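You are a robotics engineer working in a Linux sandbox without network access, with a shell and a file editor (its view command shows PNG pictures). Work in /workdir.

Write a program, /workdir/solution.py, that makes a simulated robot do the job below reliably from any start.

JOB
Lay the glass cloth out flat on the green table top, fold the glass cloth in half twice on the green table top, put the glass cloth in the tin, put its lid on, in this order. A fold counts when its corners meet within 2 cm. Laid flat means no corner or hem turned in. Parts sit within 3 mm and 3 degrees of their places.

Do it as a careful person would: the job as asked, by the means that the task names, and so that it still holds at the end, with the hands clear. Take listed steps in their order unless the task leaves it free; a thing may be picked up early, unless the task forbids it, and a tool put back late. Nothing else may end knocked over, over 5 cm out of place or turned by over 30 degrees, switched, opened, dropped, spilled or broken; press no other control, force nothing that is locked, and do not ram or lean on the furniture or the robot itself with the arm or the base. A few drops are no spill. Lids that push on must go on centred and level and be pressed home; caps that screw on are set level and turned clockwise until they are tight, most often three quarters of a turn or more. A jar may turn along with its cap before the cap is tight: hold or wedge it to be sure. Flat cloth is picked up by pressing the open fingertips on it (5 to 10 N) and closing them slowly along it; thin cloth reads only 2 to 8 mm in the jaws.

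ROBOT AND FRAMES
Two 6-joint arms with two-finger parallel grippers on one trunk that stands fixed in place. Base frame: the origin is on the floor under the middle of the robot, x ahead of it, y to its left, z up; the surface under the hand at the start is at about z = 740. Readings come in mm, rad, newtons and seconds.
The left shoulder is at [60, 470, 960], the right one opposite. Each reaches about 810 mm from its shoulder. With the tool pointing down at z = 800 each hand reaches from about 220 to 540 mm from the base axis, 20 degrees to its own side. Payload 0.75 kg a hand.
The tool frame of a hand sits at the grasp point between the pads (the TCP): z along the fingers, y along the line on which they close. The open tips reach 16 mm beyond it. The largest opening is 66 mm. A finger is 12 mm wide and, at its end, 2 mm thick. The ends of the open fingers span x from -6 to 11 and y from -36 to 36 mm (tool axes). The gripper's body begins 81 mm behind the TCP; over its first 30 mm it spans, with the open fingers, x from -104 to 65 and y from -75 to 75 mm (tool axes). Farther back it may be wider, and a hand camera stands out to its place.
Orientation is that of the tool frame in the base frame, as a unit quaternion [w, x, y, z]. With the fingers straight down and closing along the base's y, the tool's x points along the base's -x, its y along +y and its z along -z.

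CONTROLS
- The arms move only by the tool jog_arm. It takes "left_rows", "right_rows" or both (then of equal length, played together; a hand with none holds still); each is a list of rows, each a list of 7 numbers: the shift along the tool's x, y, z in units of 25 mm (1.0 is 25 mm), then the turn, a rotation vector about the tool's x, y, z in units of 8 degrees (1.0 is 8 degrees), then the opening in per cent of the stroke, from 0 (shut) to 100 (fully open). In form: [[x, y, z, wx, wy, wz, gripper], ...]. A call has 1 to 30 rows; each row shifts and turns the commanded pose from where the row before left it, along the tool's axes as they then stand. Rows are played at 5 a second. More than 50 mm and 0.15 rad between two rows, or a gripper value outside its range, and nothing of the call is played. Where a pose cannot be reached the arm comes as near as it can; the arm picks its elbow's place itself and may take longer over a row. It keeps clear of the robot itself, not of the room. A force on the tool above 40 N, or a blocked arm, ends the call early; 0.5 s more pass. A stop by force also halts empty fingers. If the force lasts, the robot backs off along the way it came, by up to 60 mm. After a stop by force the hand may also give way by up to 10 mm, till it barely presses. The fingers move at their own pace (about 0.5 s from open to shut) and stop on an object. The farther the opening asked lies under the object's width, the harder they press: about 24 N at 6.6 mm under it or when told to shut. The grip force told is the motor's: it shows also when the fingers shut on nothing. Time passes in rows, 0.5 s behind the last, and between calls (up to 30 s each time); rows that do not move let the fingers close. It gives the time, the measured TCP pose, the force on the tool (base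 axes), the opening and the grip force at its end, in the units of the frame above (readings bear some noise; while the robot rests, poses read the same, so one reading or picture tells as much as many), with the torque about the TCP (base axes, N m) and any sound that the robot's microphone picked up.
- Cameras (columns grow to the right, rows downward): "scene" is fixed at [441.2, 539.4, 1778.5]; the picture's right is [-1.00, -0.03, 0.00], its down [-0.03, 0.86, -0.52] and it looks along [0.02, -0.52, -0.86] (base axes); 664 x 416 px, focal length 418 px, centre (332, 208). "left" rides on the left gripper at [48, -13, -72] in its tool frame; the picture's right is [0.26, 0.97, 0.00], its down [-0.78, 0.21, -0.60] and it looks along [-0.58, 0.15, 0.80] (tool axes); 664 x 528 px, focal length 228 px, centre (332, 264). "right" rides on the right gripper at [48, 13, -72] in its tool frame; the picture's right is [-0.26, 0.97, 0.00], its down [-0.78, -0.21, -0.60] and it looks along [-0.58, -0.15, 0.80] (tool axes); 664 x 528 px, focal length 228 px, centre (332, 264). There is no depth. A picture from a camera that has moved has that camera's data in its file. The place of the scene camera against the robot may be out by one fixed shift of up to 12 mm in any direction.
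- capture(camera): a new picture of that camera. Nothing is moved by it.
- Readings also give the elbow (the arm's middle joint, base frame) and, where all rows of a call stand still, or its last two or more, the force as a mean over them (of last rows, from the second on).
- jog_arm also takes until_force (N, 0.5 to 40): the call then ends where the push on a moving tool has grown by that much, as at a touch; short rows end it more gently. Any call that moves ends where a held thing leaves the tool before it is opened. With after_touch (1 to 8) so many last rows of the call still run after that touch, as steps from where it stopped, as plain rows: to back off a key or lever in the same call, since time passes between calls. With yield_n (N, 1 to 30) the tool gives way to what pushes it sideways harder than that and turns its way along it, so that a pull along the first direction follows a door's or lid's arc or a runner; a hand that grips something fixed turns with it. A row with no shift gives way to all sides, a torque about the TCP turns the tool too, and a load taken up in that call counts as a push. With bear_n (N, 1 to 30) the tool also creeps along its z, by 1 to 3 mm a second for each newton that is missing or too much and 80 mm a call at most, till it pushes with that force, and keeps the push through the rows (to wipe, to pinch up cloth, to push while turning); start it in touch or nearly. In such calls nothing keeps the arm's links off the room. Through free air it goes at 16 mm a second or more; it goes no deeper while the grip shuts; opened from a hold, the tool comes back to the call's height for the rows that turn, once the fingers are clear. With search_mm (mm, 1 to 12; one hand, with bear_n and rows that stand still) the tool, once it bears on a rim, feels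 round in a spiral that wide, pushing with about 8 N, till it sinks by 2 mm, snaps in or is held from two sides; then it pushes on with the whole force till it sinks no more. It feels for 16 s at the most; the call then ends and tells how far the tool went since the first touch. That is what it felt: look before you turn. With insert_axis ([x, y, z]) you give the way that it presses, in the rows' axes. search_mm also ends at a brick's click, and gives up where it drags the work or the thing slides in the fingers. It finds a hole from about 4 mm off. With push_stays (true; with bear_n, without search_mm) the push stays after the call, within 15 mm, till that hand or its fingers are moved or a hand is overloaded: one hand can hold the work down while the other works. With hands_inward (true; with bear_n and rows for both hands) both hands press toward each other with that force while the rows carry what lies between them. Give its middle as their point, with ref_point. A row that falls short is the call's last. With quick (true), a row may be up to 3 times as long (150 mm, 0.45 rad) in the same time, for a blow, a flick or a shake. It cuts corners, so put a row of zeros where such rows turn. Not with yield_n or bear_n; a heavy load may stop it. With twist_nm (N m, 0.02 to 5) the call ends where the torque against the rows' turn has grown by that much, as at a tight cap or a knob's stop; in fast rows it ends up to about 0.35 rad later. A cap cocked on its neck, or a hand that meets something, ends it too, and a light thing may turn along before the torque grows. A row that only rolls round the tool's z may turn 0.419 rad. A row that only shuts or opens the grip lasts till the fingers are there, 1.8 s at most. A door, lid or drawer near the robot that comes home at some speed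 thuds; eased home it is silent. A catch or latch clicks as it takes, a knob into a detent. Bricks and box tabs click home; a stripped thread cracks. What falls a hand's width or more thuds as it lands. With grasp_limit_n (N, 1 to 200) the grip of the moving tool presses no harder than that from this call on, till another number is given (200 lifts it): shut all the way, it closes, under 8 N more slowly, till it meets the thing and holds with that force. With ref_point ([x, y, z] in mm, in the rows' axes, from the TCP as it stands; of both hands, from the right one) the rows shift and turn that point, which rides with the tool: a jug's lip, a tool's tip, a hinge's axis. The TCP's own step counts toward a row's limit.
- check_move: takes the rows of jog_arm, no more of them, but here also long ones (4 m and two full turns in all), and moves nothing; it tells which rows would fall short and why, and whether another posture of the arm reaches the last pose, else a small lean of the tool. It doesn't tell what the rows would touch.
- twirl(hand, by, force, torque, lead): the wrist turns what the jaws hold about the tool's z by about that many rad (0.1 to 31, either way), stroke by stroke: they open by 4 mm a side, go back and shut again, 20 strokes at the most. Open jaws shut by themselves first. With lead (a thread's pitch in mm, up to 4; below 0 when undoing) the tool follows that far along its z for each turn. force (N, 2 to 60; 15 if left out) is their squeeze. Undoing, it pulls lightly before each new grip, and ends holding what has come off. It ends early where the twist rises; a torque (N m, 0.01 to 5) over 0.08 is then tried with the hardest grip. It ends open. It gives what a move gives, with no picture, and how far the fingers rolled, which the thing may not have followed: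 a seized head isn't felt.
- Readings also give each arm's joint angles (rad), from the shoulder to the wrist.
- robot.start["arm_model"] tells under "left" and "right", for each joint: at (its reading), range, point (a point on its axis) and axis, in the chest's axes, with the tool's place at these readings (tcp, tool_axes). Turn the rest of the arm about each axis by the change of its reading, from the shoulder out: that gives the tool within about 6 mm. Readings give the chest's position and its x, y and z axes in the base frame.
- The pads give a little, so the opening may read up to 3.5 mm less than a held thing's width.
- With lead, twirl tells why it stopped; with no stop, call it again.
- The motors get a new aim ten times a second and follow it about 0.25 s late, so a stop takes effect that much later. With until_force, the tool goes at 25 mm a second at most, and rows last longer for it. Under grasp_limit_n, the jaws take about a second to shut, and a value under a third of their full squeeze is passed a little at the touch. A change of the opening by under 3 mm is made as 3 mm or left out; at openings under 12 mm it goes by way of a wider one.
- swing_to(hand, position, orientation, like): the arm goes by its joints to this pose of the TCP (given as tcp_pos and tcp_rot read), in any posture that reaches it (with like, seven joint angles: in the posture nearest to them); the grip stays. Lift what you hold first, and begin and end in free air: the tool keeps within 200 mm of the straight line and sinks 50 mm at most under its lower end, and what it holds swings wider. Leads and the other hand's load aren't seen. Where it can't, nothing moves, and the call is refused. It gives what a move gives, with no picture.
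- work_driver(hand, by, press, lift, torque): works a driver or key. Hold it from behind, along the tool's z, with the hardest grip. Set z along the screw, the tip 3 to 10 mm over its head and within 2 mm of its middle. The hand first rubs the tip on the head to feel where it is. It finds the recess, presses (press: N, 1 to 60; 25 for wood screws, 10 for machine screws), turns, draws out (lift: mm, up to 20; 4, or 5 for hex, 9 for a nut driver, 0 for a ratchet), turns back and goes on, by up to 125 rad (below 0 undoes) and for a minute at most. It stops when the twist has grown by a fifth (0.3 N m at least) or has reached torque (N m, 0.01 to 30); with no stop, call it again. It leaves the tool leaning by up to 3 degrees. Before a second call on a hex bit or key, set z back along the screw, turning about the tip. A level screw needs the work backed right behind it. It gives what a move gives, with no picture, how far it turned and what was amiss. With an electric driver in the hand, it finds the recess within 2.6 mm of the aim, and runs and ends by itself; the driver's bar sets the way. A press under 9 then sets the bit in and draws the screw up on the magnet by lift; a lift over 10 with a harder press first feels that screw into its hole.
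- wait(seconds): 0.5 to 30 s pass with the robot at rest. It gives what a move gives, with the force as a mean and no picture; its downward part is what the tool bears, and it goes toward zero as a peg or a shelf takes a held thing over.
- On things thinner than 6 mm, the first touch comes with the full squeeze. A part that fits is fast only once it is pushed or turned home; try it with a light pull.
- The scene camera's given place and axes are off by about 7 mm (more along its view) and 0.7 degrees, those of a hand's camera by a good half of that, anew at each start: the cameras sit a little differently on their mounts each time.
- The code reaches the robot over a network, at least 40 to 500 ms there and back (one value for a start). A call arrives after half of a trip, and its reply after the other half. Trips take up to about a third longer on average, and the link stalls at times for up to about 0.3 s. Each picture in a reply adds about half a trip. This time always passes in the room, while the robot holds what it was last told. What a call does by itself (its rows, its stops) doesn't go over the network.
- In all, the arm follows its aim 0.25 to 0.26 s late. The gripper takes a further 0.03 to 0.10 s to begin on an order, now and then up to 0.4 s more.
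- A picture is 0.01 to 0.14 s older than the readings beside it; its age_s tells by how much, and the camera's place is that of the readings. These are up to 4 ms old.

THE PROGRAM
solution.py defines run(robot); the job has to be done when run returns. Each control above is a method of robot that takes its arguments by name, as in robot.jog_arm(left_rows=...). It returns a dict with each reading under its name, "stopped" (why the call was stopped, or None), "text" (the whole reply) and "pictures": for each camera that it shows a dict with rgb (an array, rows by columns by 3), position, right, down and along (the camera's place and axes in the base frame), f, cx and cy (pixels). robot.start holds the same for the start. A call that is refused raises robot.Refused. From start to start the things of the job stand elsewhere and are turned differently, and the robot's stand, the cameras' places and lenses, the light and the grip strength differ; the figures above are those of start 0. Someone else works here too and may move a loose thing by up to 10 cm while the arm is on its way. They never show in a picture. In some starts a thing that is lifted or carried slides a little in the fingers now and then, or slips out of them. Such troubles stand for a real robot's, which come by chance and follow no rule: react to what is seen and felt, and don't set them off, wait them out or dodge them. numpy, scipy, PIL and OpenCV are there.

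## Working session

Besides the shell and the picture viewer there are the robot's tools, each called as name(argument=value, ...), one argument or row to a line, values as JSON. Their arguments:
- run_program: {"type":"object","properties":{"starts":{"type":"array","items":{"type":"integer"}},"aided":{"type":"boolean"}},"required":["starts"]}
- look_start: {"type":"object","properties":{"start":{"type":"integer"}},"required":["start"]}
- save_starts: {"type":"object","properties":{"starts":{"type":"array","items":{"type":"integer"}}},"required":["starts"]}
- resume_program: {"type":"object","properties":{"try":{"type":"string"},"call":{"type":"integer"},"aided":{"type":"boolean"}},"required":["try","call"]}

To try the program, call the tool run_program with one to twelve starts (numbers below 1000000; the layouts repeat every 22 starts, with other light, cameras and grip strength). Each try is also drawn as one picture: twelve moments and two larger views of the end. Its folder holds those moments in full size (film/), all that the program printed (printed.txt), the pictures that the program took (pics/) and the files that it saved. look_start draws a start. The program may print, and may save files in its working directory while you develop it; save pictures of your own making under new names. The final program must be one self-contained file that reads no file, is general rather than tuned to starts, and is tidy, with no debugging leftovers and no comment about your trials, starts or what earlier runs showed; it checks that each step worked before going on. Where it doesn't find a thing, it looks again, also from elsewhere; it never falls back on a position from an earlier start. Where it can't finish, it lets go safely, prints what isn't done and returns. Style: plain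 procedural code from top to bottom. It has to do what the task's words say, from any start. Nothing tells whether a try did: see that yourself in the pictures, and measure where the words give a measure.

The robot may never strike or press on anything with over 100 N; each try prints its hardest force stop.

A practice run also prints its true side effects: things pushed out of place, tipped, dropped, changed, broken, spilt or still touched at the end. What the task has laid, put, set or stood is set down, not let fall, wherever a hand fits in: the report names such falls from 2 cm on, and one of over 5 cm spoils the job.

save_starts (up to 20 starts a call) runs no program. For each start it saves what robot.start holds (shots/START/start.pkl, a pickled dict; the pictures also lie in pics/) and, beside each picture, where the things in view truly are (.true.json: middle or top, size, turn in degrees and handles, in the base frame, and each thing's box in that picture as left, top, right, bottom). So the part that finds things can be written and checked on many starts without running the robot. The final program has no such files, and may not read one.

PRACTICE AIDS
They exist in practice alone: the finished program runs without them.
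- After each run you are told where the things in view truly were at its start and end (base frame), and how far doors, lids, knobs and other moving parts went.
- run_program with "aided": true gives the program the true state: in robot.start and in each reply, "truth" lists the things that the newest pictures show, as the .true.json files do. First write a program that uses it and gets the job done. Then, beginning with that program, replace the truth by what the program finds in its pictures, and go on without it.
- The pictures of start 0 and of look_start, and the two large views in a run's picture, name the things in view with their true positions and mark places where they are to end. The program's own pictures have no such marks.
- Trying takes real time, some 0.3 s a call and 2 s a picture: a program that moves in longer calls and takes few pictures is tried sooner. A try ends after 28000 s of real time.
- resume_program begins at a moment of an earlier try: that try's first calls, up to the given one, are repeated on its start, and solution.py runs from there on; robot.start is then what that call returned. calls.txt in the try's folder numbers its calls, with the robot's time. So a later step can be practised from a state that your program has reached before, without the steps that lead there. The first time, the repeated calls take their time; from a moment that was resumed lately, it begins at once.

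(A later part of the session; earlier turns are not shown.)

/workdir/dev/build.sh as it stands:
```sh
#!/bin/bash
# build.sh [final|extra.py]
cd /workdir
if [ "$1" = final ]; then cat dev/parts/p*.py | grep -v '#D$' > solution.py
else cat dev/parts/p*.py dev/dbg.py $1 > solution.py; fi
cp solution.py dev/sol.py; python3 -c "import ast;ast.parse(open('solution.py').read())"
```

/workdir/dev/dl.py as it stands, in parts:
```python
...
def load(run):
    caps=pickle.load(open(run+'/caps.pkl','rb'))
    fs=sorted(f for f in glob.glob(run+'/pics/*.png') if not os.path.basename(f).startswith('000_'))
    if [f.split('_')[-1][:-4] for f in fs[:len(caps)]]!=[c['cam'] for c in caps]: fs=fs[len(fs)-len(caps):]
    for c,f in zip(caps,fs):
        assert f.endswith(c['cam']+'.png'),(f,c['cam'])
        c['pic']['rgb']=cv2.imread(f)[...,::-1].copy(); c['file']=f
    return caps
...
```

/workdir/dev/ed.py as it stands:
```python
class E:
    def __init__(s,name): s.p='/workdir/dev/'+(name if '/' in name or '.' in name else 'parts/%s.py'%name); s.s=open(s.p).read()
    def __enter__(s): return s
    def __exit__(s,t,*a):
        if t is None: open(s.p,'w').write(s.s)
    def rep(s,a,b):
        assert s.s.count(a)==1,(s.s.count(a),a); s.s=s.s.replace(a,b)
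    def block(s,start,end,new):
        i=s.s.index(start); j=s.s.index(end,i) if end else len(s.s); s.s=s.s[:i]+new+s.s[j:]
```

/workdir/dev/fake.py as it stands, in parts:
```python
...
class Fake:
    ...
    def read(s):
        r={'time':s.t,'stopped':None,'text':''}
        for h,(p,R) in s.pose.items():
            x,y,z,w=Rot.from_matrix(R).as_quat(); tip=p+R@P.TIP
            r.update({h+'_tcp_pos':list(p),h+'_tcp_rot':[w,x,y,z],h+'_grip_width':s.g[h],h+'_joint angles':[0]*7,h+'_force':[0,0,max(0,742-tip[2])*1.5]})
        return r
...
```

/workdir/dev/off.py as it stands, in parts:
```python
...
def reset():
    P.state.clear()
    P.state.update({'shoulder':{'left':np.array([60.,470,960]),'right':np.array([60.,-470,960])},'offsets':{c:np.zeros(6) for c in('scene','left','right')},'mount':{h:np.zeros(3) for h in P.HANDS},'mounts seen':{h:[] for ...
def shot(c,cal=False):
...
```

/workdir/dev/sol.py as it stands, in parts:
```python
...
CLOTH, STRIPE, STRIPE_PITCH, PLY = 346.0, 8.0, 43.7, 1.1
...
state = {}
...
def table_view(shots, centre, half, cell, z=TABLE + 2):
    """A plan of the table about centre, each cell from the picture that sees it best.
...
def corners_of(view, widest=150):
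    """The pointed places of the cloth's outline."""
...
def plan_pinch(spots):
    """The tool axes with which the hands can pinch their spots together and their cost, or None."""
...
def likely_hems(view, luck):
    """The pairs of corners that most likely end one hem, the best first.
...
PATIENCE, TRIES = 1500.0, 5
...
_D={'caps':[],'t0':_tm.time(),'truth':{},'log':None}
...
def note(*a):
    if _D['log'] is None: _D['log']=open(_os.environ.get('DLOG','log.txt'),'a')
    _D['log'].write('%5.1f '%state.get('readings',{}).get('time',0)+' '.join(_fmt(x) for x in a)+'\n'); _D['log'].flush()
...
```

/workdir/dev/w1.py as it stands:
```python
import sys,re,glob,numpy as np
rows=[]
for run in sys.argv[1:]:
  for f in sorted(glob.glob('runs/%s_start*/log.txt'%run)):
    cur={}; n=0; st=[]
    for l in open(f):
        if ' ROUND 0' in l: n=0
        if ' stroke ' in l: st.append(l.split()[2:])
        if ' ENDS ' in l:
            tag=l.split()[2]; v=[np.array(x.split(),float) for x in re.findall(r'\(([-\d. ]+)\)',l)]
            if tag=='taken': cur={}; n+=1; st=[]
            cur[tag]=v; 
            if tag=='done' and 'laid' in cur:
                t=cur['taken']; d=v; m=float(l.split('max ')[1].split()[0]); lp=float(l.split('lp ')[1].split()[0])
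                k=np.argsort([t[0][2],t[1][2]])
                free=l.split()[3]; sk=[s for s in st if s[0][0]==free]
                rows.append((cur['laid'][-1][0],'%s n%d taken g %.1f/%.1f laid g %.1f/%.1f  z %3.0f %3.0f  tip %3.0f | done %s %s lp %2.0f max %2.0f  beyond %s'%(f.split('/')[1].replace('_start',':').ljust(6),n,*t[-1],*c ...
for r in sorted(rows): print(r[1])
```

```bash
cd /workdir; PYTHONPATH=dev python3 - <<'E'
from ed import E
with E('p6') as e:
    e.rep('''for spine in (-90, 90) if state["middle"] <= 0 else (90, -90):''','''for spine in (90, -90):''')
    e.rep('GRIP_DEPTH = 39.0','GRIP_DEPTH = 36.0')
    e.rep('FOLD_GAP = 18.0','FOLD_GAP = 20.0')
    e.rep('z, inset=15):','z, inset=14):')
    e.rep('corner["side"] - side < 21 and','corner["side"] - side < 23 and')
    e.rep('''beyond[hand] = depth and depth + (place - hem[hand][:2]) @ way[:2]''','''beyond[hand] = depth and depth - 4 + (place - hem[hand][:2]) @ way[:2]''')
with E('p5') as e:
    e.rep('''    Half open cloth has them at the ends of a straight side of full length.
    """
    corners, around, area = corners_of(view), len(view["outline"]), view["area"] / CLOTH ** 2
    heaped = area < 0.45
''','''    Half open cloth has them at the ends of a straight side of full length.
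    Open cloth with a hem turned in is held by a long side, for it is no use to hang that hem upright.
    """
    corners, around, area = corners_of(view), len(view["outline"]), view["area"] / CLOTH ** 2
    width, breadth = sorted(cv2.minAreaRect(view["outline"].astype(np.float32))[1])
    heaped, narrowed = area < 0.45, area > 0.8 and width < breadth - 22 and width < CLOTH - 5
''')
    e.rep('''                options.append((left["doubt"] + right["doubt"] + 0.2 * askew
''','''                options.append((left["doubt"] + right["doubt"] + 0.2 * askew + 45 * (narrowed and length < width + 8)
''')
with E('p9') as e:
    e.rep('PATIENCE, TRIES = 1500.0, 5','PATIENCE, TRIES = 1200.0, 5')
E
dev/build.sh; cd /tmp; (timeout 500 python3 /workdir/dev/t9.py -135 -85 > /tmp/f1.txt 2>&1 & timeout 500 python3 /workdir/dev/t9.py -35 165 > /tmp/f2.txt 2>&1; wait); cat /tmp/f1.txt /tmp/f2.txt | grep -E "==|slid|pinch|done|^c |True|False|Error" | cut -c1-130
cat > /workdir/dev/t21.py <<'E'
from off import *
P.note('x')
for s,ks in ((73,(7,10,11,12,13)),(78,(10,11,12,13,14)),(72,(2,)),(74,(2,)),(85,(2,))):
    f='/workdir/runs/055_start%d'%s; caps=dl.load(f); reset(); [shot(c) for c in caps[:6]]
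    L=open(f+'/log.txt').read().split('\n'); T=[float(l.split()[0]) for l in L if ' ROUND ' in l]
    for k in ks:
        S=pickle.load(open(f+'/state_r%d.pkl'%k,'rb')); t=T[k]
        cs=[c for c in caps if abs(c['read']['time']-t)<.06]; cs=[[c for c in cs if c['cam']==q][0] for q in('left','right','scene')]
        ss=[shot(c,True) for c in cs]; P.state.update({q:S[q] for q in('folds','spine','hung','failed','middle')})
        C=np.array(P._D['truth']['glass cloth']['own_corners'])
        v=P.table_view(ss,C[:,:2].mean(0),330,1.5); H=P.likely_hems(v,lambda:0)
        print(s,k,'area %.2f'%(v['area']/346**2),np.round(cv2.minAreaRect(v['outline'].astype(np.float32))[1]),[(h['left']['place'].round().astype(int).tolist(),h['right']['place'].round().astype(int).tolist(),bool(P.plan_pinch(h))) for h in H[:3]],flush=True)
E
cd /workdir/dev; python3 t21.py
```

```text
== -135
pinch    t 14 gap 47 bad 0  (427 75 754) hd -90 tl -0 ro 0 | (427 -251 754) hd 90 tl -0 ro 0
True 0.0
slide {'right': array([ 368., -188.]), 'left': array([368.,  37.])} 90.0
slid     t 46 gap 33 bad 0  (330 -22 830) hd -56 tl -0 ro 0 | (554 -30 830) hd 64 tl 30 ro 0
pinch    t 69 gap 15 bad 0  (311 49 754) hd -90 tl 28 ro 1 | (311 -100 754) hd -90 tl -4 ro 4
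True True
done     t 94 gap 36 bad 0  (397 94 830) hd -90 tl 35 ro -1 | (398 -139 830) hd -90 tl -5 ro -1
slide {'right': array([348. , -26.4])} 90.0
padslid  t 112 gap 103 bad 0  (150 200 930) hd -70 tl -0 ro 0 | (407 -213 830) hd 96 tl -0 ro 0
pinch    t 132 gap 246 bad 0  (150 200 930) hd -70 tl -0 ro 0 | (410 -237 754) hd 0 tl 0 ro 5
True
== -85
pinch    t 13 gap 48 bad 0  (427 121 754) hd -90 tl -0 ro 0 | (427 -205 754) hd 90 tl -0 ro 0
True 0.0
slide {'right': array([ 368., -142.]), 'left': array([368.,  83.])} 90.0
slid     t 45 gap 34 bad 0  (330 -9 830) hd -54 tl -0 ro 0 | (554 -17 830) hd 67 tl 33 ro 0
pinch    t 68 gap 16 bad 0  (311 63 754) hd -90 tl 28 ro 1 | (311 -86 754) hd -90 tl -4 ro 4
True True
done     t 92 gap 36 bad 0  (397 107 830) hd -90 tl 30 ro -1 | (398 -125 830) hd -90 tl -10 ro -1
slide {'right': array([348. , -12.6])} 90.0
padslid  t 110 gap 95 bad 0  (150 200 930) hd -70 tl -0 ro 0 | (407 -163 830) hd 98 tl -0 ro 0
pinch    t 131 gap 213 bad 0  (150 200 930) hd -70 tl -0 ro 0 | (410 -187 754) hd 0 tl 0 ro 5
True
== -35
pinch    t 13 gap 48 bad 0  (427 163 754) hd -90 tl -0 ro 0 | (427 -163 754) hd 90 tl -0 ro 0
True 0.0
slide {'right': array([ 368., -100.]), 'left': array([368., 125.])} 90.0
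slid     t 44 gap 40 bad 0  (329 5 830) hd -52 tl -0 ro 0 | (553 -5 830) hd 69 tl 36 ro 0
pinch    t 68 gap 25 bad 4 ('right', array([283.2, -69. , 782. ]), np.False_) (311 76 754) hd -90 tl 28 ro 1 | (311 -73 754) hd -9
True True
done     t 92 gap 36 bad 0  (398 120 830) hd -90 tl 30 ro -1 | (398 -113 830) hd -90 tl -10 ro -1
slide {'left': array([348.,   0.])} 90.0
padslid  t 110 gap 24 bad 0  (407 -104 830) hd -54 tl 30 ro 0 | (150 -200 930) hd 70 tl -0 ro 0
pinch    t 130 gap 63 bad 0  (150 200 930) hd -70 tl -0 ro 0 | (410 -137 754) hd 0 tl 0 ro 5
True
== 165
pinch    t 14 gap 68 bad 0  (427 309 754) hd -90 tl -0 ro 0 | (427 -17 754) hd 90 tl 8 ro 0
True 0.0
slide {'left': array([368., 246.]), 'right': array([368.,  21.])} -90.0
slid     t 46 gap 34 bad 0  (554 108 830) hd -38 tl 12 ro 0 | (330 100 830) hd 39 tl 21 ro 0
pinch    t 67 gap 24 bad 16 ('right', array([308.7,  24.2, 736.1]), np.True_) (311 178 754) hd 90 tl 0 ro -4 | (311 29 754) hd 90 
c 7      t 83 gap 27 bad 2 ('right', array([392. ,  27.7, 757. ]), np.True_) (424 177 810) hd 90 tl 0 ro 25 | (424 28 810) hd 90 t
True True
done     t 93 gap 41 bad 18 ('right', array([397.2,  23.4, 737.6]), np.True_) (396 218 830) hd 90 tl -10 ro 1 | (397 -17 830) hd 9
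slide {'left': array([348. , 104.7])} 90.0
padslid  t 111 gap 102 bad 0  (406 96 830) hd -5 tl -0 ro 0 | (150 -200 930) hd 70 tl -0 ro 0
pinch    t 130 gap 77 bad 0  (150 200 930) hd -70 tl -0 ro 0 | (410 63 754) hd -0 tl 20 ro 5
True
73 7 area 1.03 [361. 359.] [([571, 226], [612, -64], True), ([571, 226], [578, -109], True), ([241, 195], [264, -150], True)]
73 10 area 0.92 [327. 362.] [([626, 224], [639, -122], True), ([307, 191], [364, -156], True), ([626, 224], [307, 191], True)]
73 11 area 0.92 [328. 364.] [([256, 218], [608, 142], False), ([608, 142], [256, 218], False), ([608, 142], [566, -130], True)]
73 12 area 0.92 [360. 318.] [([611, 198], [261, 177], True), ([261, 177], [611, 198], False), ([261, 177], [274, -127], True)]
73 13 area 0.92 [365. 322.] [([600, 182], [236, 172], True), ([236, 172], [600, 182], False), ([611, -99], [252, -127], False)]
78 10 area 0.89 [342. 355.] [([620, 172], [613, -169], True), ([319, 181], [265, -111], True), ([265, -111], [613, -169], True)]
78 11 area 0.93 [362. 333.] [([622, -131], [266, -137], False), ([266, -137], [622, -131], True), ([601, 201], [257, 166], True)]
78 12 area 0.96 [366. 325.] [([600, 170], [242, 128], True), ([242, 128], [600, 170], False), ([637, -144], [286, -184], False)]
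78 13 area 0.96 [326. 365.] [([251, 184], [613, 169], False), ([613, 169], [251, 184], True), ([251, -135], [605, -142], True)]
78 14 area 0.94 [367. 326.] [([605, 191], [250, 129], True), ([250, 129], [605, 191], False), ([645, -118], [292, -166], False)]
72 2 area 0.97 [357. 347.] [([559, 223], [574, -104], True), ([574, -104], [220, -110], False), ([220, -110], [574, -104], True)]
74 2 area 0.97 [355. 348.] [([590, 236], [581, -108], True), ([590, 236], [255, 228], False), ([255, 228], [590, 236], False)]
85 2 area 1.03 [365. 355.] [([586, 189], [617, -156], True), ([617, -156], [266, -170], False), ([266, -170], [617, -156], True)]
```

```bash
cd /workdir; cat dev/build.sh; cat dev/x32.py; wc -l dev/parts/*; ls runs | tail -15
```

```text
#!/bin/bash
# build.sh [final|extra.py]
cd /workdir
if [ "$1" = final ]; then cat dev/parts/p*.py | grep -v '#D$' > solution.py
else cat dev/parts/p*.py dev/dbg.py $1 > solution.py; fi
cp solution.py dev/sol.py; python3 -c "import ast;ast.parse(open('solution.py').read())"

_run,_fc,_hl=run,folded_corners,hand_lid_over
def folded_corners(view):
    r=_fc(view); c=true_cloth('chk')
    d=sorted(float(np.linalg.norm((c[i]-c[j]))) for i in range(4) for j in range(i))
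    worst=d[1] if state['folds']==1 else d[5]; note('JUDGE',state['folds'],bool(r),worst)
    return r
def hand_lid_over():
    if state['readings']['time']>720: raise Unfinished('debug time limit')
    return _hl()
def run(robot):
    _D['limit']=620
    _run(robot)
   409 dev/parts/p1.py
   249 dev/parts/p2.py
   133 dev/parts/p3.py
   178 dev/parts/p4.py
   659 dev/parts/p5.py
   254 dev/parts/p6.py
   226 dev/parts/p7.py
   102 dev/parts/p9.py
  2210 total
054_start57
054_start58
054_start60
055_start72
055_start73
055_start74
055_start75
055_start76
055_start77
055_start78
055_start79
055_start81
055_start83
055_start84
055_start85
```

```bash
cd /workdir; sed -i "s/_D\['limit'\]=620/_D['limit']=420/; s/>720/>430/" dev/x32.py; dev/build.sh dev/x32.py; grep -n "limit" dev/dbg.py | head
```

```text
72:_D['limit']=1e9
74:    if state['readings']['time']>_D['limit']: raise Unfinished('debug time limit')
```

run_program(
  starts=[82,86,87,88,89,90,91,92,93,97,98,101],
  aided=true,
)

```text
start 82: the program ran to its end; ended at 432 s after 273 calls; force stops 1, the hardest at 45 N; side effects: none; picture: runs/056_start82/film.png
truly, at the start (base frame, mm): glass cloth middle [533.0, 161.0, 759.0], its own corners [[448.0, 174.0, 742.0], [485.0, 44.0, 741.0], [581.0, 172.0, 741.0], [506.0, 286.0, 741.0]], 25% lying open; tin top [410.0, -180.0, 744.0], turned -90.0 degrees; tin lid middle [415.0, 484.0, 757.0], turned 57.0 degrees; tin middle [410.0, -180.0, 765.0], turned -90.0 degrees
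truly, at the end (base frame, mm): glass cloth middle [452.0, 117.0, 742.0], its own corners [[610.0, 212.0, 746.0], [279.0, 167.0, 751.0], [274.0, 180.0, 741.0], [619.0, 212.0, 741.0]], 49% lying open; green table top top [570.0, 165.0, 740.0], turned 90.0 degrees; tin top [434.0, -175.0, 744.0], turned -95.0 degrees; tin lid middle [591.0, 540.0, 757.0], turned 90.0 degrees; tin middle [434.0, -175.0, 765.0], turned -95.0 degrees
Not done: folding it twice, putting it in the tin, putting the lid on (debug time limit).

start 86: the program ran to its end; ended at 449 s after 277 calls; force stops 0; side effects: none; picture: runs/056_start86/film.png
truly, at the start (base frame, mm): glass cloth middle [479.0, -55.0, 761.0], its own corners [[398.0, 12.0, 741.0], [363.0, -104.0, 741.0], [519.0, -50.0, 801.0], [559.0, 58.0, 741.0]], 23% lying open; green table top top [570.0, -35.0, 740.0], turned 90.0 degrees; tin top [410.0, -380.0, 744.0], turned -90.0 degrees; tin lid middle [552.0, 276.0, 757.0], turned -179.0 degrees; tin middle [410.0, -380.0, 765.0], turned -90.0 degrees
truly, at the end (base frame, mm): glass cloth middle [290.0, 63.0, 750.0], its own corners [[379.0, 71.0, 741.0], [303.0, 167.0, 749.0], [277.0, 190.0, 773.0], [281.0, -109.0, 774.0]], 31% lying open; green table top top [570.0, -35.0, 740.0], turned 90.0 degrees; tin top [410.0, -380.0, 744.0], turned -90.0 degrees; tin lid middle [573.0, 350.0, 757.0], turned -180.0 degrees; tin middle [410.0, -380.0, 765.0], turned -90.0 degrees; tube sleeve middle [363.0, 529.0, 775.0], turned -90.0 degrees
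Not done: laying the cloth flat, folding it twice, putting it in the tin, putting the lid on (debug time limit).

start 87: the program ran to its end; ended at 451 s after 302 calls; force stops 0; side effects: none; picture: runs/056_start87/film.png
truly, at the start (base frame, mm): glass cloth middle [526.0, -5.0, 757.0], its own corners [[422.0, 38.0, 741.0], [412.0, -84.0, 741.0], [585.0, 6.0, 741.0], [627.0, 110.0, 742.0]], 31% lying open; green table top top [570.0, -35.0, 740.0], turned 90.0 degrees; tin top [410.0, -380.0, 744.0], turned -90.0 degrees; tin lid middle [403.0, 272.0, 757.0], turned 57.0 degrees; tin middle [410.0, -380.0, 765.0], turned -90.0 degrees
truly, at the end (base frame, mm): glass cloth middle [422.0, 68.0, 750.0], its own corners [[362.0, 42.0, 741.0], [509.0, 30.0, 743.0], [394.0, 183.0, 744.0], [432.0, 205.0, 756.0]], 28% lying open; green table top top [570.0, -35.0, 740.0], turned 90.0 degrees; tin top [410.0, -380.0, 744.0], turned -90.0 degrees; tin lid middle [585.0, 341.0, 757.0], turned 87.0 degrees; tin middle [410.0, -380.0, 765.0], turned -90.0 degrees; tube sleeve middle [363.0, 529.0, 775.0], turned -90.0 degrees
Not done: laying the cloth flat, folding it twice, putting it in the tin, putting the lid on (debug time limit).

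start 88: the program ran to its end; ended at 444 s after 306 calls; force stops 0; side effects: none; picture: runs/056_start88/film.png
truly, at the start (base frame, mm): glass cloth middle [490.0, -174.0, 761.0], its own corners [[417.0, -138.0, 741.0], [398.0, -264.0, 741.0], [547.0, -149.0, 771.0], [539.0, -61.0, 741.0]], 24% lying open; tin top [410.0, -480.0, 744.0], turned -90.0 degrees; tin lid middle [502.0, 192.0, 757.0], turned 142.0 degrees; tin middle [410.0, -480.0, 765.0], turned -90.0 degrees
truly, at the end (base frame, mm): glass cloth middle [338.0, -24.0, 744.0], its own corners [[435.0, -101.0, 747.0], [416.0, -98.0, 746.0], [415.0, -106.0, 741.0], [421.0, -98.0, 759.0]], 26% lying open; green table top top [570.0, -135.0, 740.0], turned 90.0 degrees; tin top [410.0, -480.0, 744.0], turned -90.0 degrees; tin lid middle [584.0, 239.0, 757.0], turned 180.0 degrees; tube sleeve middle [363.0, 429.0, 775.0], turned -90.0 degrees; tube sleeve middle [411.0, 429.0, 775.0], turned -90.0 degrees; tube sleeve middle [363.0, 475.0, 775.0], turned -90.0 degrees; tube sleeve middle [411.0, 475.0, 775.0], turned -90.0 degrees; blue sample tube middle [459.0, 429.0, 785.0], turned -90.0 degrees; tube sleeve middle [363.0, 521.0, 775.0], turned -90.0 degrees; tin middle [410.0, -480.0, 765.0], turned -90.0 degrees; centrifuge tube rack middle [435.0, 475.0, 755.0], turned -90.0 degrees
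Not done: folding it twice, putting it in the tin, putting the lid on (debug time limit).

start 89: the program ran to its end; ended at 451 s after 340 calls; force stops 0; side effects: none; picture: runs/056_start89/film.png
truly, at the start (base frame, mm): glass cloth middle [470.0, -3.0, 761.0], its own corners [[381.0, 41.0, 741.0], [388.0, -84.0, 741.0], [502.0, -14.0, 804.0], [493.0, 113.0, 742.0]], 22% lying open; green table top top [570.0, -35.0, 740.0], turned 90.0 degrees; tin top [410.0, -380.0, 744.0], turned -90.0 degrees; tin lid middle [396.0, 251.0, 757.0], turned 18.0 degrees; tin middle [410.0, -380.0, 765.0], turned -90.0 degrees
truly, at the end (base frame, mm): glass cloth middle [407.0, -380.0, 750.0], its own corners [[467.0, -275.0, 757.0], [475.0, -285.0, 749.0], [471.0, -280.0, 745.0], [471.0, -293.0, 759.0]], 25% lying open; green table top top [570.0, -35.0, 740.0], turned 90.0 degrees; tin top [406.0, -380.0, 744.0], turned -90.0 degrees; tin lid middle [406.0, -380.0, 799.0], turned 0.0 degrees; tin middle [406.0, -380.0, 765.0], turned -90.0 degrees; tube sleeve middle [363.0, 529.0, 775.0], turned -90.0 degrees

start 90: the program ran to its end; ended at 461 s after 280 calls; force stops 0; side effects: none; picture: runs/056_start90/film.png
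truly, at the start (base frame, mm): glass cloth middle [484.0, 13.0, 756.0], its own corners [[417.0, 82.0, 752.0], [364.0, -34.0, 741.0], [557.0, -22.0, 741.0], [584.0, 106.0, 742.0]], 30% lying open; green table top top [570.0, -35.0, 740.0], turned 90.0 degrees; tin top [410.0, -380.0, 744.0], turned -90.0 degrees; tin lid middle [443.0, 276.0, 757.0], turned 82.0 degrees; tin middle [410.0, -380.0, 765.0], turned -90.0 degrees
truly, at the end (base frame, mm): glass cloth middle [415.0, -379.0, 749.0], its own corners [[500.0, -292.0, 751.0], [498.0, -292.0, 749.0], [497.0, -290.0, 745.0], [500.0, -305.0, 755.0]], 25% lying open; green table top top [570.0, -35.0, 740.0], turned 90.0 degrees; tin top [410.0, -380.0, 744.0], turned -90.0 degrees; tin lid middle [590.0, 349.0, 757.0], turned 90.0 degrees; tin middle [410.0, -380.0, 765.0], turned -90.0 degrees; tube sleeve middle [363.0, 529.0, 775.0], turned -90.0 degrees
Not done: putting the lid on (debug time limit).

start 91: the program ran to its end; ended at 432 s after 281 calls; force stops 0; side effects: none; picture: runs/056_start91/film.png
truly, at the start (base frame, mm): glass cloth middle [469.0, -72.0, 761.0], its own corners [[389.0, -28.0, 741.0], [388.0, -174.0, 741.0], [515.0, -68.0, 741.0], [428.0, 49.0, 741.0]], 25% lying open; green table top top [570.0, -35.0, 740.0], turned 90.0 degrees; tin top [410.0, -380.0, 744.0], turned -90.0 degrees; tin lid middle [428.0, 221.0, 757.0], turned 176.0 degrees; tin middle [410.0, -380.0, 765.0], turned -90.0 degrees
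truly, at the end (base frame, mm): glass cloth middle [441.0, 1.0, 741.0], its own corners [[290.0, 156.0, 750.0], [272.0, -178.0, 745.0], [624.0, -169.0, 742.0], [615.0, 179.0, 743.0]], 98% lying open; green table top top [570.0, -35.0, 740.0], turned 90.0 degrees; tin top [410.0, -380.0, 744.0], turned -90.0 degrees; tin lid middle [589.0, 342.0, 757.0], turned -179.0 degrees; tin middle [410.0, -380.0, 765.0], turned -90.0 degrees; tube sleeve middle [363.0, 529.0, 775.0], turned -90.0 degrees
Not done: laying the cloth flat, folding it twice, putting it in the tin, putting the lid on (debug time limit).

start 92: the program ran to its end; ended at 428 s after 308 calls; force stops 0; side effects: none; picture: runs/056_start92/film.png
truly, at the start (base frame, mm): glass cloth middle [493.0, -51.0, 758.0], its own corners [[419.0, 7.0, 741.0], [373.0, -97.0, 741.0], [569.0, -58.0, 741.0], [543.0, 70.0, 741.0]], 28% lying open; green table top top [570.0, -35.0, 740.0], turned 90.0 degrees; tin top [410.0, -380.0, 744.0], turned -90.0 degrees; tin lid middle [438.0, 262.0, 757.0], turned -104.0 degrees; tin middle [410.0, -380.0, 765.0], turned -90.0 degrees
truly, at the end (base frame, mm): glass cloth middle [364.0, -2.0, 749.0], its own corners [[285.0, -104.0, 746.0], [546.0, 39.0, 741.0], [542.0, -40.0, 750.0], [286.0, 5.0, 745.0]], 36% lying open; green table top top [570.0, -35.0, 740.0], turned 90.0 degrees; tin top [410.0, -380.0, 744.0], turned -90.0 degrees; tin lid middle [589.0, 351.0, 757.0], turned -91.0 degrees; tin middle [410.0, -380.0, 765.0], turned -90.0 degrees; tube sleeve middle [363.0, 529.0, 775.0], turned -90.0 degrees
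Not done: laying the cloth flat, folding it twice, putting it in the tin, putting the lid on (debug time limit).

start 93: the program ran to its end; ended at 459 s after 285 calls; force stops 0; side effects: none; picture: runs/056_start93/film.png
truly, at the start (base frame, mm): glass cloth middle [574.0, 64.0, 758.0], its own corners [[491.0, 125.0, 741.0], [473.0, -9.0, 741.0], [636.0, 42.0, 741.0], [656.0, 188.0, 741.0]], 27% lying open; green table top top [570.0, 65.0, 740.0], turned 90.0 degrees; tin top [410.0, -280.0, 744.0], turned -90.0 degrees; tin lid middle [559.0, 361.0, 757.0], turned 133.0 degrees; tube sleeve middle [363.0, 721.0, 775.0], turned -90.0 degrees; tube sleeve middle [363.0, 675.0, 775.0], turned -90.0 degrees; tin middle [410.0, -280.0, 765.0], turned -90.0 degrees; tube sleeve middle [411.0, 721.0, 775.0], turned -90.0 degrees; tube sleeve middle [411.0, 675.0, 775.0], turned -90.0 degrees; tube sleeve middle [363.0, 629.0, 775.0], turned -90.0 degrees; yellow sample tube middle [459.0, 721.0, 785.0], turned -90.0 degrees; red sample tube middle [459.0, 675.0, 785.0], turned -90.0 degrees; tube sleeve middle [411.0, 629.0, 775.0], turned -90.0 degrees; blue sample tube middle [459.0, 629.0, 785.0], turned -90.0 degrees; centrifuge tube rack middle [435.0, 675.0, 755.0], turned -90.0 degrees; blue sample tube middle [507.0, 721.0, 785.0], turned -90.0 degrees
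truly, at the end (base frame, mm): glass cloth middle [318.0, 100.0, 746.0], its own corners [[455.0, 126.0, 741.0], [217.0, 308.0, 746.0], [495.0, 116.0, 741.0], [265.0, -117.0, 763.0]], 51% lying open; green table top top [570.0, 65.0, 740.0], turned 90.0 degrees; tin top [419.0, -295.0, 744.0], turned -88.0 degrees; tin lid middle [584.0, 452.0, 757.0], turned -180.0 degrees; tin middle [419.0, -295.0, 765.0], turned -88.0 degrees
Not done: laying the cloth flat, folding it twice, putting it in the tin, putting the lid on (debug time limit).

start 97: the program ran to its end; ended at 466 s after 280 calls; force stops 0; side effects: none; picture: runs/056_start97/film.png
truly, at the start (base frame, mm): glass cloth middle [476.0, -150.0, 759.0], its own corners [[386.0, -132.0, 741.0], [399.0, -252.0, 741.0], [546.0, -132.0, 741.0], [444.0, -41.0, 741.0]], 24% lying open; green table top top [570.0, -135.0, 740.0], turned 90.0 degrees; tin top [410.0, -480.0, 744.0], turned -90.0 degrees; tin lid middle [408.0, 161.0, 757.0], turned -57.0 degrees; tin middle [410.0, -480.0, 765.0], turned -90.0 degrees
truly, at the end (base frame, mm): glass cloth middle [380.0, -27.0, 742.0], its own corners [[187.0, 132.0, 744.0], [218.0, -213.0, 743.0], [570.0, -188.0, 747.0], [534.0, 130.0, 745.0]], 94% lying open; green table top top [570.0, -135.0, 740.0], turned 90.0 degrees; tin top [410.0, -480.0, 744.0], turned -90.0 degrees; tin lid middle [584.0, 243.0, 757.0], turned -90.0 degrees; tube sleeve middle [363.0, 429.0, 775.0], turned -90.0 degrees; tube sleeve middle [411.0, 429.0, 775.0], turned -90.0 degrees; tube sleeve middle [363.0, 475.0, 775.0], turned -90.0 degrees; tube sleeve middle [411.0, 475.0, 775.0], turned -90.0 degrees; blue sample tube middle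 [459.0, 429.0, 785.0], turned -90.0 degrees; tube sleeve middle [363.0, 521.0, 775.0], turned -90.0 degrees; tin middle [410.0, -480.0, 765.0], turned -90.0 degrees; centrifuge tube rack middle [435.0, 475.0, 755.0], turned -90.0 degrees; red sample tube middle [459.0, 475.0, 785.0], turned -90.0 degrees; tube sleeve middle [411.0, 521.0, 775.0], turned -90.0 degrees
Not done: laying the cloth flat, folding it twice, putting it in the tin, putting the lid on (debug time limit).

start 98: the program ran to its end; ended at 467 s after 267 calls; force stops 1, the hardest at 40 N; side effects: none; picture: runs/056_start98/film.png
truly, at the start (base frame, mm): glass cloth middle [487.0, -16.0, 762.0], its own corners [[416.0, 32.0, 744.0], [393.0, -82.0, 741.0], [547.0, -28.0, 741.0], [526.0, 94.0, 741.0]], 26% lying open; green table top top [570.0, -35.0, 740.0], turned 90.0 degrees; tin top [410.0, -380.0, 744.0], turned -90.0 degrees; tin lid middle [529.0, 247.0, 757.0], turned -1.0 degrees; tin middle [410.0, -380.0, 765.0], turned -90.0 degrees
truly, at the end (base frame, mm): glass cloth middle [417.0, -379.0, 748.0], its own corners [[498.0, -302.0, 751.0], [491.0, -286.0, 745.0], [492.0, -284.0, 747.0], [491.0, -286.0, 757.0]], 25% lying open; green table top top [570.0, -35.0, 740.0], turned 90.0 degrees; tin top [410.0, -380.0, 744.0], turned -90.0 degrees; tin lid middle [409.0, -381.0, 799.0], turned -90.0 degrees; tin middle [410.0, -380.0, 765.0], turned -90.0 degrees; tube sleeve middle [363.0, 529.0, 775.0], turned -90.0 degrees; tube sleeve middle [411.0, 529.0, 775.0], turned -90.0 degrees

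start 101: the program ran to its end; ended at 466 s after 289 calls; force stops 0; side effects: none; picture: runs/056_start101/film.png
truly, at the start (base frame, mm): glass cloth middle [418.0, -74.0, 767.0], its own corners [[351.0, -31.0, 741.0], [344.0, -169.0, 741.0], [473.0, -56.0, 813.0], [391.0, 36.0, 741.0]], 21% lying open; green table top top [570.0, -85.0, 740.0], turned 90.0 degrees; tin top [410.0, -430.0, 744.0], turned -90.0 degrees; tin lid middle [461.0, 222.0, 757.0], turned 17.0 degrees; tin middle [410.0, -430.0, 765.0], turned -90.0 degrees
truly, at the end (base frame, mm): glass cloth middle [416.0, -64.0, 746.0], its own corners [[316.0, -133.0, 741.0], [614.0, -106.0, 741.0], [580.0, 57.0, 744.0], [240.0, 66.0, 750.0]], 58% lying open; green table top top [570.0, -85.0, 740.0], turned 90.0 degrees; tin top [410.0, -430.0, 744.0], turned -90.0 degrees; tin lid middle [584.0, 295.0, 757.0], turned 1.0 degrees; tube sleeve middle [363.0, 479.0, 775.0], turned -90.0 degrees; tin middle [410.0, -430.0, 765.0], turned -90.0 degrees; tube sleeve middle [411.0, 479.0, 775.0], turned -90.0 degrees; tube sleeve middle [363.0, 525.0, 775.0], turned -90.0 degrees; blue sample tube middle [459.0, 479.0, 785.0], turned -90.0 degrees; tube sleeve middle [411.0, 525.0, 775.0], turned -90.0 degrees
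Not done: laying the cloth flat, folding it twice, putting it in the tin, putting the lid on (debug time limit).
```

```bash
cd /workdir; for s in 82 86 87 88 89 90 91 92 93 97 98 101; do echo "== $s"; grep -E "JUDGE|HALVES|LOST|EMPTY|UNFINISHED|ROUND|arm near|blocked|REBITE" runs/056_start$s/log.txt | cut -c1-150; done
```

```text
== 82
 31.6 ROUND 0 0 area 0.26
 69.2 ROUND 0 1 area 0.33
124.8 ROUND 0 2 area 0.99
170.8 ROUND 0 3 area 1.00
179.0 ROUND 0 4 area 1.00
221.3 ROUND 0 5 area 0.86
265.9 ROUND 0 6 area 1.02
279.6 LOST None ((left [244.2 278.3 758.4] [236.3 283.7 749.6]) (right [272.9 -20.1 756.4] [270.3 -30.1 741.7])) (left hand out of reach, approached a
281.3 LOST None ((left [243.5 278.9 758.4] [242.0 264.5 757.7]) (right [274.3 -16.8 756.4] [274.6 -6.3 755.7])) (left hand out of reach, approached as
282.2 LOST None ((left [243.4 278.2 758.1] [242.0 264.5 757.7]) (right [275.6 -13.4 756.6] [274.6 -6.3 755.7])) (left hand out of reach, approached as
320.5 ROUND 0 6 area 0.91
367.3 ROUND 0 6 area 1.02
401.7 LOST stopped in row 1 (left hand): the force on the tool passed its limit at 45 N (the readings are from after the stop); the commanded pose is 
408.7 ROUND 1 6 area 0.52
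408.7 JUDGE 1 True 16.6
408.7 HALVES left -3.6
408.7 HALVES right 0.43
427.8 ROUND 1 6 area 0.51
427.8 UNFINISHED debug time limit
== 86
 47.3 ROUND 0 0 area 0.25
 86.6 ROUND 0 1 area 0.27
119.6 ROUND 0 2 area 0.35
181.3 ROUND 0 3 area 1.03
225.3 ROUND 1 3 area 0.53
225.3 JUDGE 1 True 4.6
225.3 HALVES left 1.74
225.3 HALVES right -5.0
247.9 ROUND 1 3 area 0.53
247.9 JUDGE 1 True 4.6
316.1 ROUND 2 3 area 0.29
316.1 JUDGE 2 True 20.6
338.4 ROUND 2 3 area 0.29
338.4 JUDGE 2 False 20.9
389.3 ROUND 1 4 area 0.44
444.4 ROUND 0 5 area 0.32
444.4 UNFINISHED debug time limit
== 87
 31.2 ROUND 0 0 area 0.31
 70.1 ROUND 0 1 area 0.54
 87.5 ROUND 0 2 area 0.51
137.4 ROUND 0 3 area 0.88
178.6 ROUND 0 4 area 1.03
205.8 EMPTY (right) left=0.04 right=-0.04
242.2 ROUND 1 4 area 0.54
242.2 JUDGE 1 True 11.3
242.2 HALVES left -6.0
242.2 HALVES right -6.0
260.8 ROUND 1 4 area 0.53
260.8 JUDGE 1 True 12.2
324.1 ROUND 2 4 area 0.27
324.1 JUDGE 2 False 121.0
365.2 LOST None ((left [239.9 31.9 781.7] [271.7 56.4 758.0]) (right [298.2 -66.5 763.8] [264.4 -51.6 762.0])) (left joints allow a turn about the too
367.6 LOST None ((left [287.7 83.0 763.0] [271.5 94.1 763.0]) (right [254.1 -42.8 764.5] [262.8 -50.8 767.2])) (right hand out of reach, approached as
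376.4 ROUND 1 5 area 0.24
411.7 ROUND 0 6 area 0.23
447.2 ROUND 0 6 area 0.29
447.2 UNFINISHED debug time limit
== 88
 30.8 ROUND 0 0 area 0.25
 63.5 ROUND 0 1 area 0.30
121.6 ROUND 0 2 area 1.05
162.8 ROUND 0 3 area 1.07
208.8 ROUND 0 4 area 1.10
252.3 ROUND 0 5 area 1.06
299.3 ROUND 0 6 area 1.05
322.8 EMPTY (right) left=0.04 right=-0.04
363.2 ROUND 1 6 area 0.53
363.2 JUDGE 1 True 19.3
363.2 HALVES left 0.91
363.2 HALVES right -2.65
384.4 ROUND 1 6 area 0.54
384.4 JUDGE 1 True 19.4
440.7 ROUND 2 6 area 0.28
440.7 UNFINISHED debug time limit
== 89
 26.2 ROUND 0 0 area 0.23
 61.9 ROUND 0 1 area 0.38
114.2 ROUND 0 2 area 1.01
149.4 ROUND 0 3 area 1.05
184.6 ROUND 1 3 area 0.53
184.6 JUDGE 1 True 8.1
184.6 HALVES left -0.16
184.6 HALVES right -1.55
204.3 ROUND 1 3 area 0.52
204.3 JUDGE 1 True 8.1
275.4 ROUND 2 3 area 0.27
275.4 JUDGE 2 True 89.2
294.6 ROUND 2 3 area 0.27
294.6 JUDGE 2 True 88.8
333.6 ROUND 2 3 area 0.26
333.6 JUDGE 2 True 92.5
== 90
 38.8 ROUND 0 0 area 0.31
 75.3 ROUND 0 1 area 0.47
132.4 ROUND 0 2 area 0.80
191.9 ROUND 0 3 area 0.97
241.9 ROUND 0 4 area 1.05
287.0 ROUND 1 4 area 0.53
287.0 JUDGE 1 True 7.3
287.0 HALVES left -2.38
287.0 HALVES right -0.21
310.1 ROUND 1 4 area 0.53
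310.1 JUDGE 1 True 7.3
381.5 ROUND 2 4 area 0.27
381.5 JUDGE 2 True 8.8
404.5 ROUND 2 4 area 0.27
404.5 JUDGE 2 True 8.6
455.7 UNFINISHED debug time limit
== 91
 29.7 ROUND 0 0 area 0.27
 77.8 ROUND 0 1 area 1.04
123.5 ROUND 0 2 area 1.06
165.3 ROUND 0 3 area 1.05
210.8 ROUND 0 4 area 1.06
251.1 ROUND 0 5 area 1.05
292.1 ROUND 0 6 area 1.06
337.5 ROUND 0 6 area 1.06
382.5 ROUND 0 6 area 1.05
427.8 ROUND 0 6 area 1.07
427.8 UNFINISHED debug time limit
== 92
 26.1 ROUND 0 0 area 0.28
 58.2 ROUND 0 1 area 0.39
 75.3 EMPTY (right) left=-0.04 right=0.04
116.1 ROUND 0 2 area 0.98
166.2 ROUND 0 3 area 1.04
206.8 ROUND 1 3 area 0.53
206.8 JUDGE 1 True 6.2
206.8 HALVES left 0.68
206.8 HALVES right 0.39
226.2 ROUND 1 3 area 0.52
226.2 JUDGE 1 True 6.4
249.5 REBITE right=7.6
286.4 ROUND 2 3 area 0.27
286.4 JUDGE 2 True 18.4
305.4 ROUND 2 3 area 0.27
305.4 JUDGE 2 True 17.5
334.7 ROUND 2 3 area 0.25
334.7 JUDGE 2 True 17.6
379.7 ROUND 2 3 area 0.25
379.7 JUDGE 2 False 18.0
424.8 ROUND 1 4 area 0.35
424.8 UNFINISHED debug time limit
== 93
 34.6 ROUND 0 0 area 0.25
 72.9 ROUND 0 1 area 0.40
125.1 ROUND 0 2 area 0.97
173.8 ROUND 0 3 area 1.06
196.9 EMPTY (left right) left=0.04 right=-0.04
252.8 ROUND 1 3 area 0.54
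252.8 JUDGE 1 True 6.1
252.8 HALVES left -0.31
252.8 HALVES right 2.76
275.6 ROUND 1 3 area 0.53
275.6 JUDGE 1 True 6.1
343.0 ROUND 2 3 area 0.29
343.0 JUDGE 2 True 26.8
391.1 ROUND 1 4 area 0.53
454.7 ROUND 0 5 area 0.54
454.7 UNFINISHED debug time limit
== 97
 46.3 ROUND 0 0 area 0.25
 77.8 ROUND 0 1 area 0.37
133.3 ROUND 0 2 area 1.04
182.3 ROUND 0 3 area 1.06
233.4 ROUND 1 3 area 0.54
233.4 JUDGE 1 True 15.0
233.4 HALVES left -2.04
233.4 HALVES right 0.31
256.6 ROUND 1 3 area 0.55
256.6 JUDGE 1 True 14.5
333.7 ROUND 2 3 area 0.29
333.7 JUDGE 2 False 93.8
362.0 EMPTY (left) left=-0.04 right=0.04
381.5 LOST None ((left [418.7 24.1 762.3] [415.9 19.6 769.2])) (left hand out of reach, approached as far as the arm can: row 2 (row 2: the arm would 
406.2 ROUND 1 4 area 0.47
461.1 ROUND 0 5 area 0.98
461.1 UNFINISHED debug time limit
== 98
 35.6 ROUND 0 0 area 0.25
 75.7 ROUND 0 1 area 0.46
 92.9 LOST stopped in row 3 (left hand): the held thing left the tool; the commanded pose is now the measured one ((left [499.3 48.8 756.4] [506.5 45.
 96.8 LOST stopped in row 1 (left hand): the held thing left the tool; the commanded pose is now the measured one ((left [507.2 45.1 756.6] [506.5 45.
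100.3 EMPTY (right) left=0.04 right=-0.04
154.0 ROUND 0 2 area 1.03
209.4 ROUND 1 2 area 0.53
209.4 JUDGE 1 True 11.9
209.4 HALVES left -8.0
209.4 HALVES right -4.7
230.3 ROUND 1 2 area 0.53
230.3 JUDGE 1 True 12.3
252.9 REBITE right=9.5
302.2 ROUND 2 2 area 0.27
302.2 JUDGE 2 True 18.5
325.6 ROUND 2 2 area 0.28
325.6 JUDGE 2 True 18.7
356.9 LOST stopped in row 1 (right hand): the held thing left the tool; the commanded pose is now the measured one ((right [411.8 -130.5 758.6] [410.1
420.1 LOST stopped in row 1 (left hand): the force on the tool passed its limit at 40 N (the readings are from after the stop); the commanded pose is 
== 101
 33.2 ROUND 0 0 area 0.22
 71.3 ROUND 0 1 area 0.29
126.9 ROUND 0 2 area 1.04
159.0 EMPTY (left) left=0.04 right=-0.04
197.6 ROUND 1 2 area 0.54
197.6 JUDGE 1 True 11.1
197.6 HALVES left 0.94
197.6 HALVES right -1.31
219.0 ROUND 1 2 area 0.54
219.0 JUDGE 1 True 11.4
245.7 REBITE right=8.8
248.8 REBITE right=8.6
295.2 ROUND 2 2 area 0.29
295.2 JUDGE 2 True 15.8
319.0 ROUND 2 2 area 0.28
319.0 JUDGE 2 True 15.9
355.9 ROUND 2 2 area 0.27
355.9 JUDGE 2 False 16.3
364.1 ROUND 2 3 area 0.27
372.8 ROUND 2 4 area 0.27
392.1 ROUND 2 5 area 0.27
420.5 LOST stopped in row 6 (left hand): the held thing left the tool; the commanded pose is now the measured one ((left [414.4 48.3 767.6] [408.3 43.
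420.5 EMPTY (left) left=-0.04 right=0.04
461.3 ROUND 1 6 area 0.61
461.3 UNFINISHED debug time limit
```

```bash
cd /workdir; python3 dev/w1.py 056; python3 dev/f3.py 056; python3 dev/w3.py 056
```

```text
056:93 n1 taken g 1.9/3.0 laid g 1.9/2.7  z  15  15  tip -32 | done [ 18 -16   3] [ 20 -16   1] lp  8 max 27  beyond 6.4
056:88 n1 taken g 2.3/4.1 laid g 2.3/3.8  z  13  27  tip -27 | done [ 6 -4 19] [20 -1  7] lp  9 max 21  beyond 18.5
056:92 n1 taken g 2.5/5.2 laid g 2.5/4.8  z   7  12  tip -33 | done [-16   0  10] [-4  3 11] lp  3 max 18  beyond 0.35
056:97 n1 taken g 2.8/2.8 laid g 2.5/2.8  z  -2  24  tip -34 | done [-70   6  13] [23 -2  2] lp  6 max 94  beyond 16.8
056:98 n1 taken g 2.5/4.0 laid g 2.5/3.8  z  12  20  tip -40 | done [-14   4  10] [ 4  0 11] lp  4 max 18  beyond -0.13
056:101 n1 taken g 4.5/5.3 laid g 2.8/5.1  z  -1  11  tip -30 | done [ 2  6 15] [ 8  4 12] lp  2 max 16  beyond 13.9
056:86 n1 taken g 3.2/4.2 laid g 2.9/3.8  z   4   9  tip -30 | done [ 2  4 16] [16  5 11] lp  3 max 21  beyond 13.5
056:90 n1 taken g 3.0/4.4 laid g 3.0/3.9  z   9  14  tip -28 | done [2 3 9] [4 2 5] lp  2 max  9  beyond 2.73
056:89 n1 taken g 3.2/2.3 laid g 3.1/1.6  z   3  27  tip -27 | done [-72  -2   9] [18 -2  3] lp  5 max 89  beyond 10.1
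056:87 n1 taken g 3.4/3.5 laid g 3.4/3.4  z   0  30  tip -33 | done [-90 -26   7] [30 -4  1] lp  6 max 121  beyond 15.9
056 82  408.7  L d(far-near)    0    9  -5 | 10|  R d(far-near)  -12   -3 -11 | 17| g  (2.20 2.30) 334.5   st -10.0 -1.50 2.50 2.50 | miss 7.2 7.9 15.2 9.5
056 86  225.3  L d(far-near)   -2    0  -1 |  2|  R d(far-near)    2    1  -4 |  5| g  (2.20 2.20) 344.7   st -0.50 -11.0 1.00 1.00 | miss 11.7 -0.90 7.7 0.09
056 87  242.2  L d(far-near)    0    8  -8 | 11|  R d(far-near)   -2    6  -2 |  7| g  (2.20 2.20) 331.2 E  st 2.50 -2.50 -18.0 1.50 | miss 5.3 5.3 11.5 -2.60
056 88  363.2  L d(far-near)    6   -9 -15 | 18|  R d(far-near)  -11   -5 -15 | 19| g  (2.30 2.30) 334.2 E  st -1.50 12.5 -4.5 -2.00 | miss 3.5 12.8 6.9 15.0
056 89  184.6  L d(far-near)   -1    4  -2 |  5|  R d(far-near)    2    5  -6 |  8| g  (2.30 2.30) 338.9   st -2.00 -4.5 1.50 0.00 | miss 3.6 0.73 5.2 -0.85
056 90  287.0  L d(far-near)    0    4  -4 |  6|  R d(far-near)    2   -1  -7 |  7| g  (2.40 2.50) 336.3   st -1.00 3.5 2.00 -2.00 | miss 4.0 3.5 2.96 11.5
056 92  206.8  L d(far-near)    1   -3  -3 |  4|  R d(far-near)   -1   -1  -6 |  6| g  (2.30 2.70) 337.7   st 5.0 -1.00 -1.00 2.00 | miss 5.9 4.5 2.94 11.8
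056 93  252.8  L d(far-near)    4    1   0 |  4|  R d(far-near)    0   -1  -6 |  6| g  (2.30 2.30) 330.1 E  st -0.50 3.5 -4.0 -2.00 | miss 3.0 4.6 4.0 9.6
056 97  233.4  L d(far-near)    1    1  -8 |  8|  R d(far-near)   -4   -8 -12 | 15| g  (2.20 2.20) 339.4   st 3.5 4.5 2.50 -2.00 | miss 3.6 10.5 2.07 2.47
056 98  209.4  L d(far-near)   -4   11  -2 | 12|  R d(far-near)    1    1  -2 |  2| g  (2.30 2.30) 330.0   st -6.5 -1.50 4.0 0.00 | miss 10.0 9.3 2.59 3.7
056 10  197.6  L d(far-near)  -11    1  -1 | 11|  R d(far-near)    1   -2  -5 |  5| g  (2.20 2.20) 333.6 E  st 0.50 -1.00 12.5 1.50 | miss 10.0 0.65 5.4 3.9
056:86 r n1 top 0 bot 3 | pair0  3 z  2  1 | g 3.2 taken z 16 11 | end upper [ 1  4 16]     under [16  5 11]     hp 16 lp  3 max  21 xy  18
056:92 r n1 top 0 bot 3 | pair0  5 z 11  8 | g 2.50 taken z 21 16 | end upper [-16   0  10]  under [-4  3 11]     hp 12 lp  3 max  18 xy  17
056:93 r n1 top 0 bot 3 | pair0  5 z  5  5 | g 1.90 taken z 24 24 | end upper [ 18 -16   3]  under [ 20 -16   1]  hp  3 lp  8 max  27 xy  26
056:89 r n1 top 0 bot 3 | pair0  5 z  3  1 | g 3.2 taken z 35 11 | end upper [-71  -2   9]  under [17 -1  3]     hp 89 lp  5 max  89 xy  89
056:90 r n1 top 0 bot 3 | pair0  6 z 10  5 | g 3.0 taken z 22 17 | end upper [1 3 9]        under [3 2 5]        hp  5 lp  2 max   9 xy   4
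056:97 r n1 top 0 bot 3 | pair0  7 z  8  1 | g 2.80 taken z 37 11 | end upper [-70   5  13]  under [23 -1  2]     hp 94 lp  6 max  94 xy  93
056:101 r n1 top 0 bot 3 | pair0 11 z  2  1 | g 4.5 taken z 18  6 | end upper [ 2  6 15]     under [ 7  4 12]     hp  6 lp  2 max  16 xy   9
056:87 r n1 top 1 bot 0 | pair0 12 z  9  1 | g 3.4 taken z 36  6 | end upper [-89 -25   7]  under [29 -4  1]     hp 121 lp  6 max 121 xy 121
056:98 r n1 top 3 bot 0 | pair0 12 z  3  1 | g 2.50 taken z 24 16 | end upper [-14   4  10]  under [ 3  0 11]     hp 18 lp  4 max  18 xy  18
056:88 r n1 top 0 bot 3 | pair0 17 z 25 10 | g 2.30 taken z 33 19 | end upper [ 5 -4 19]     under [19 -1  7]     hp 19 lp  9 max  21 xy  21
```

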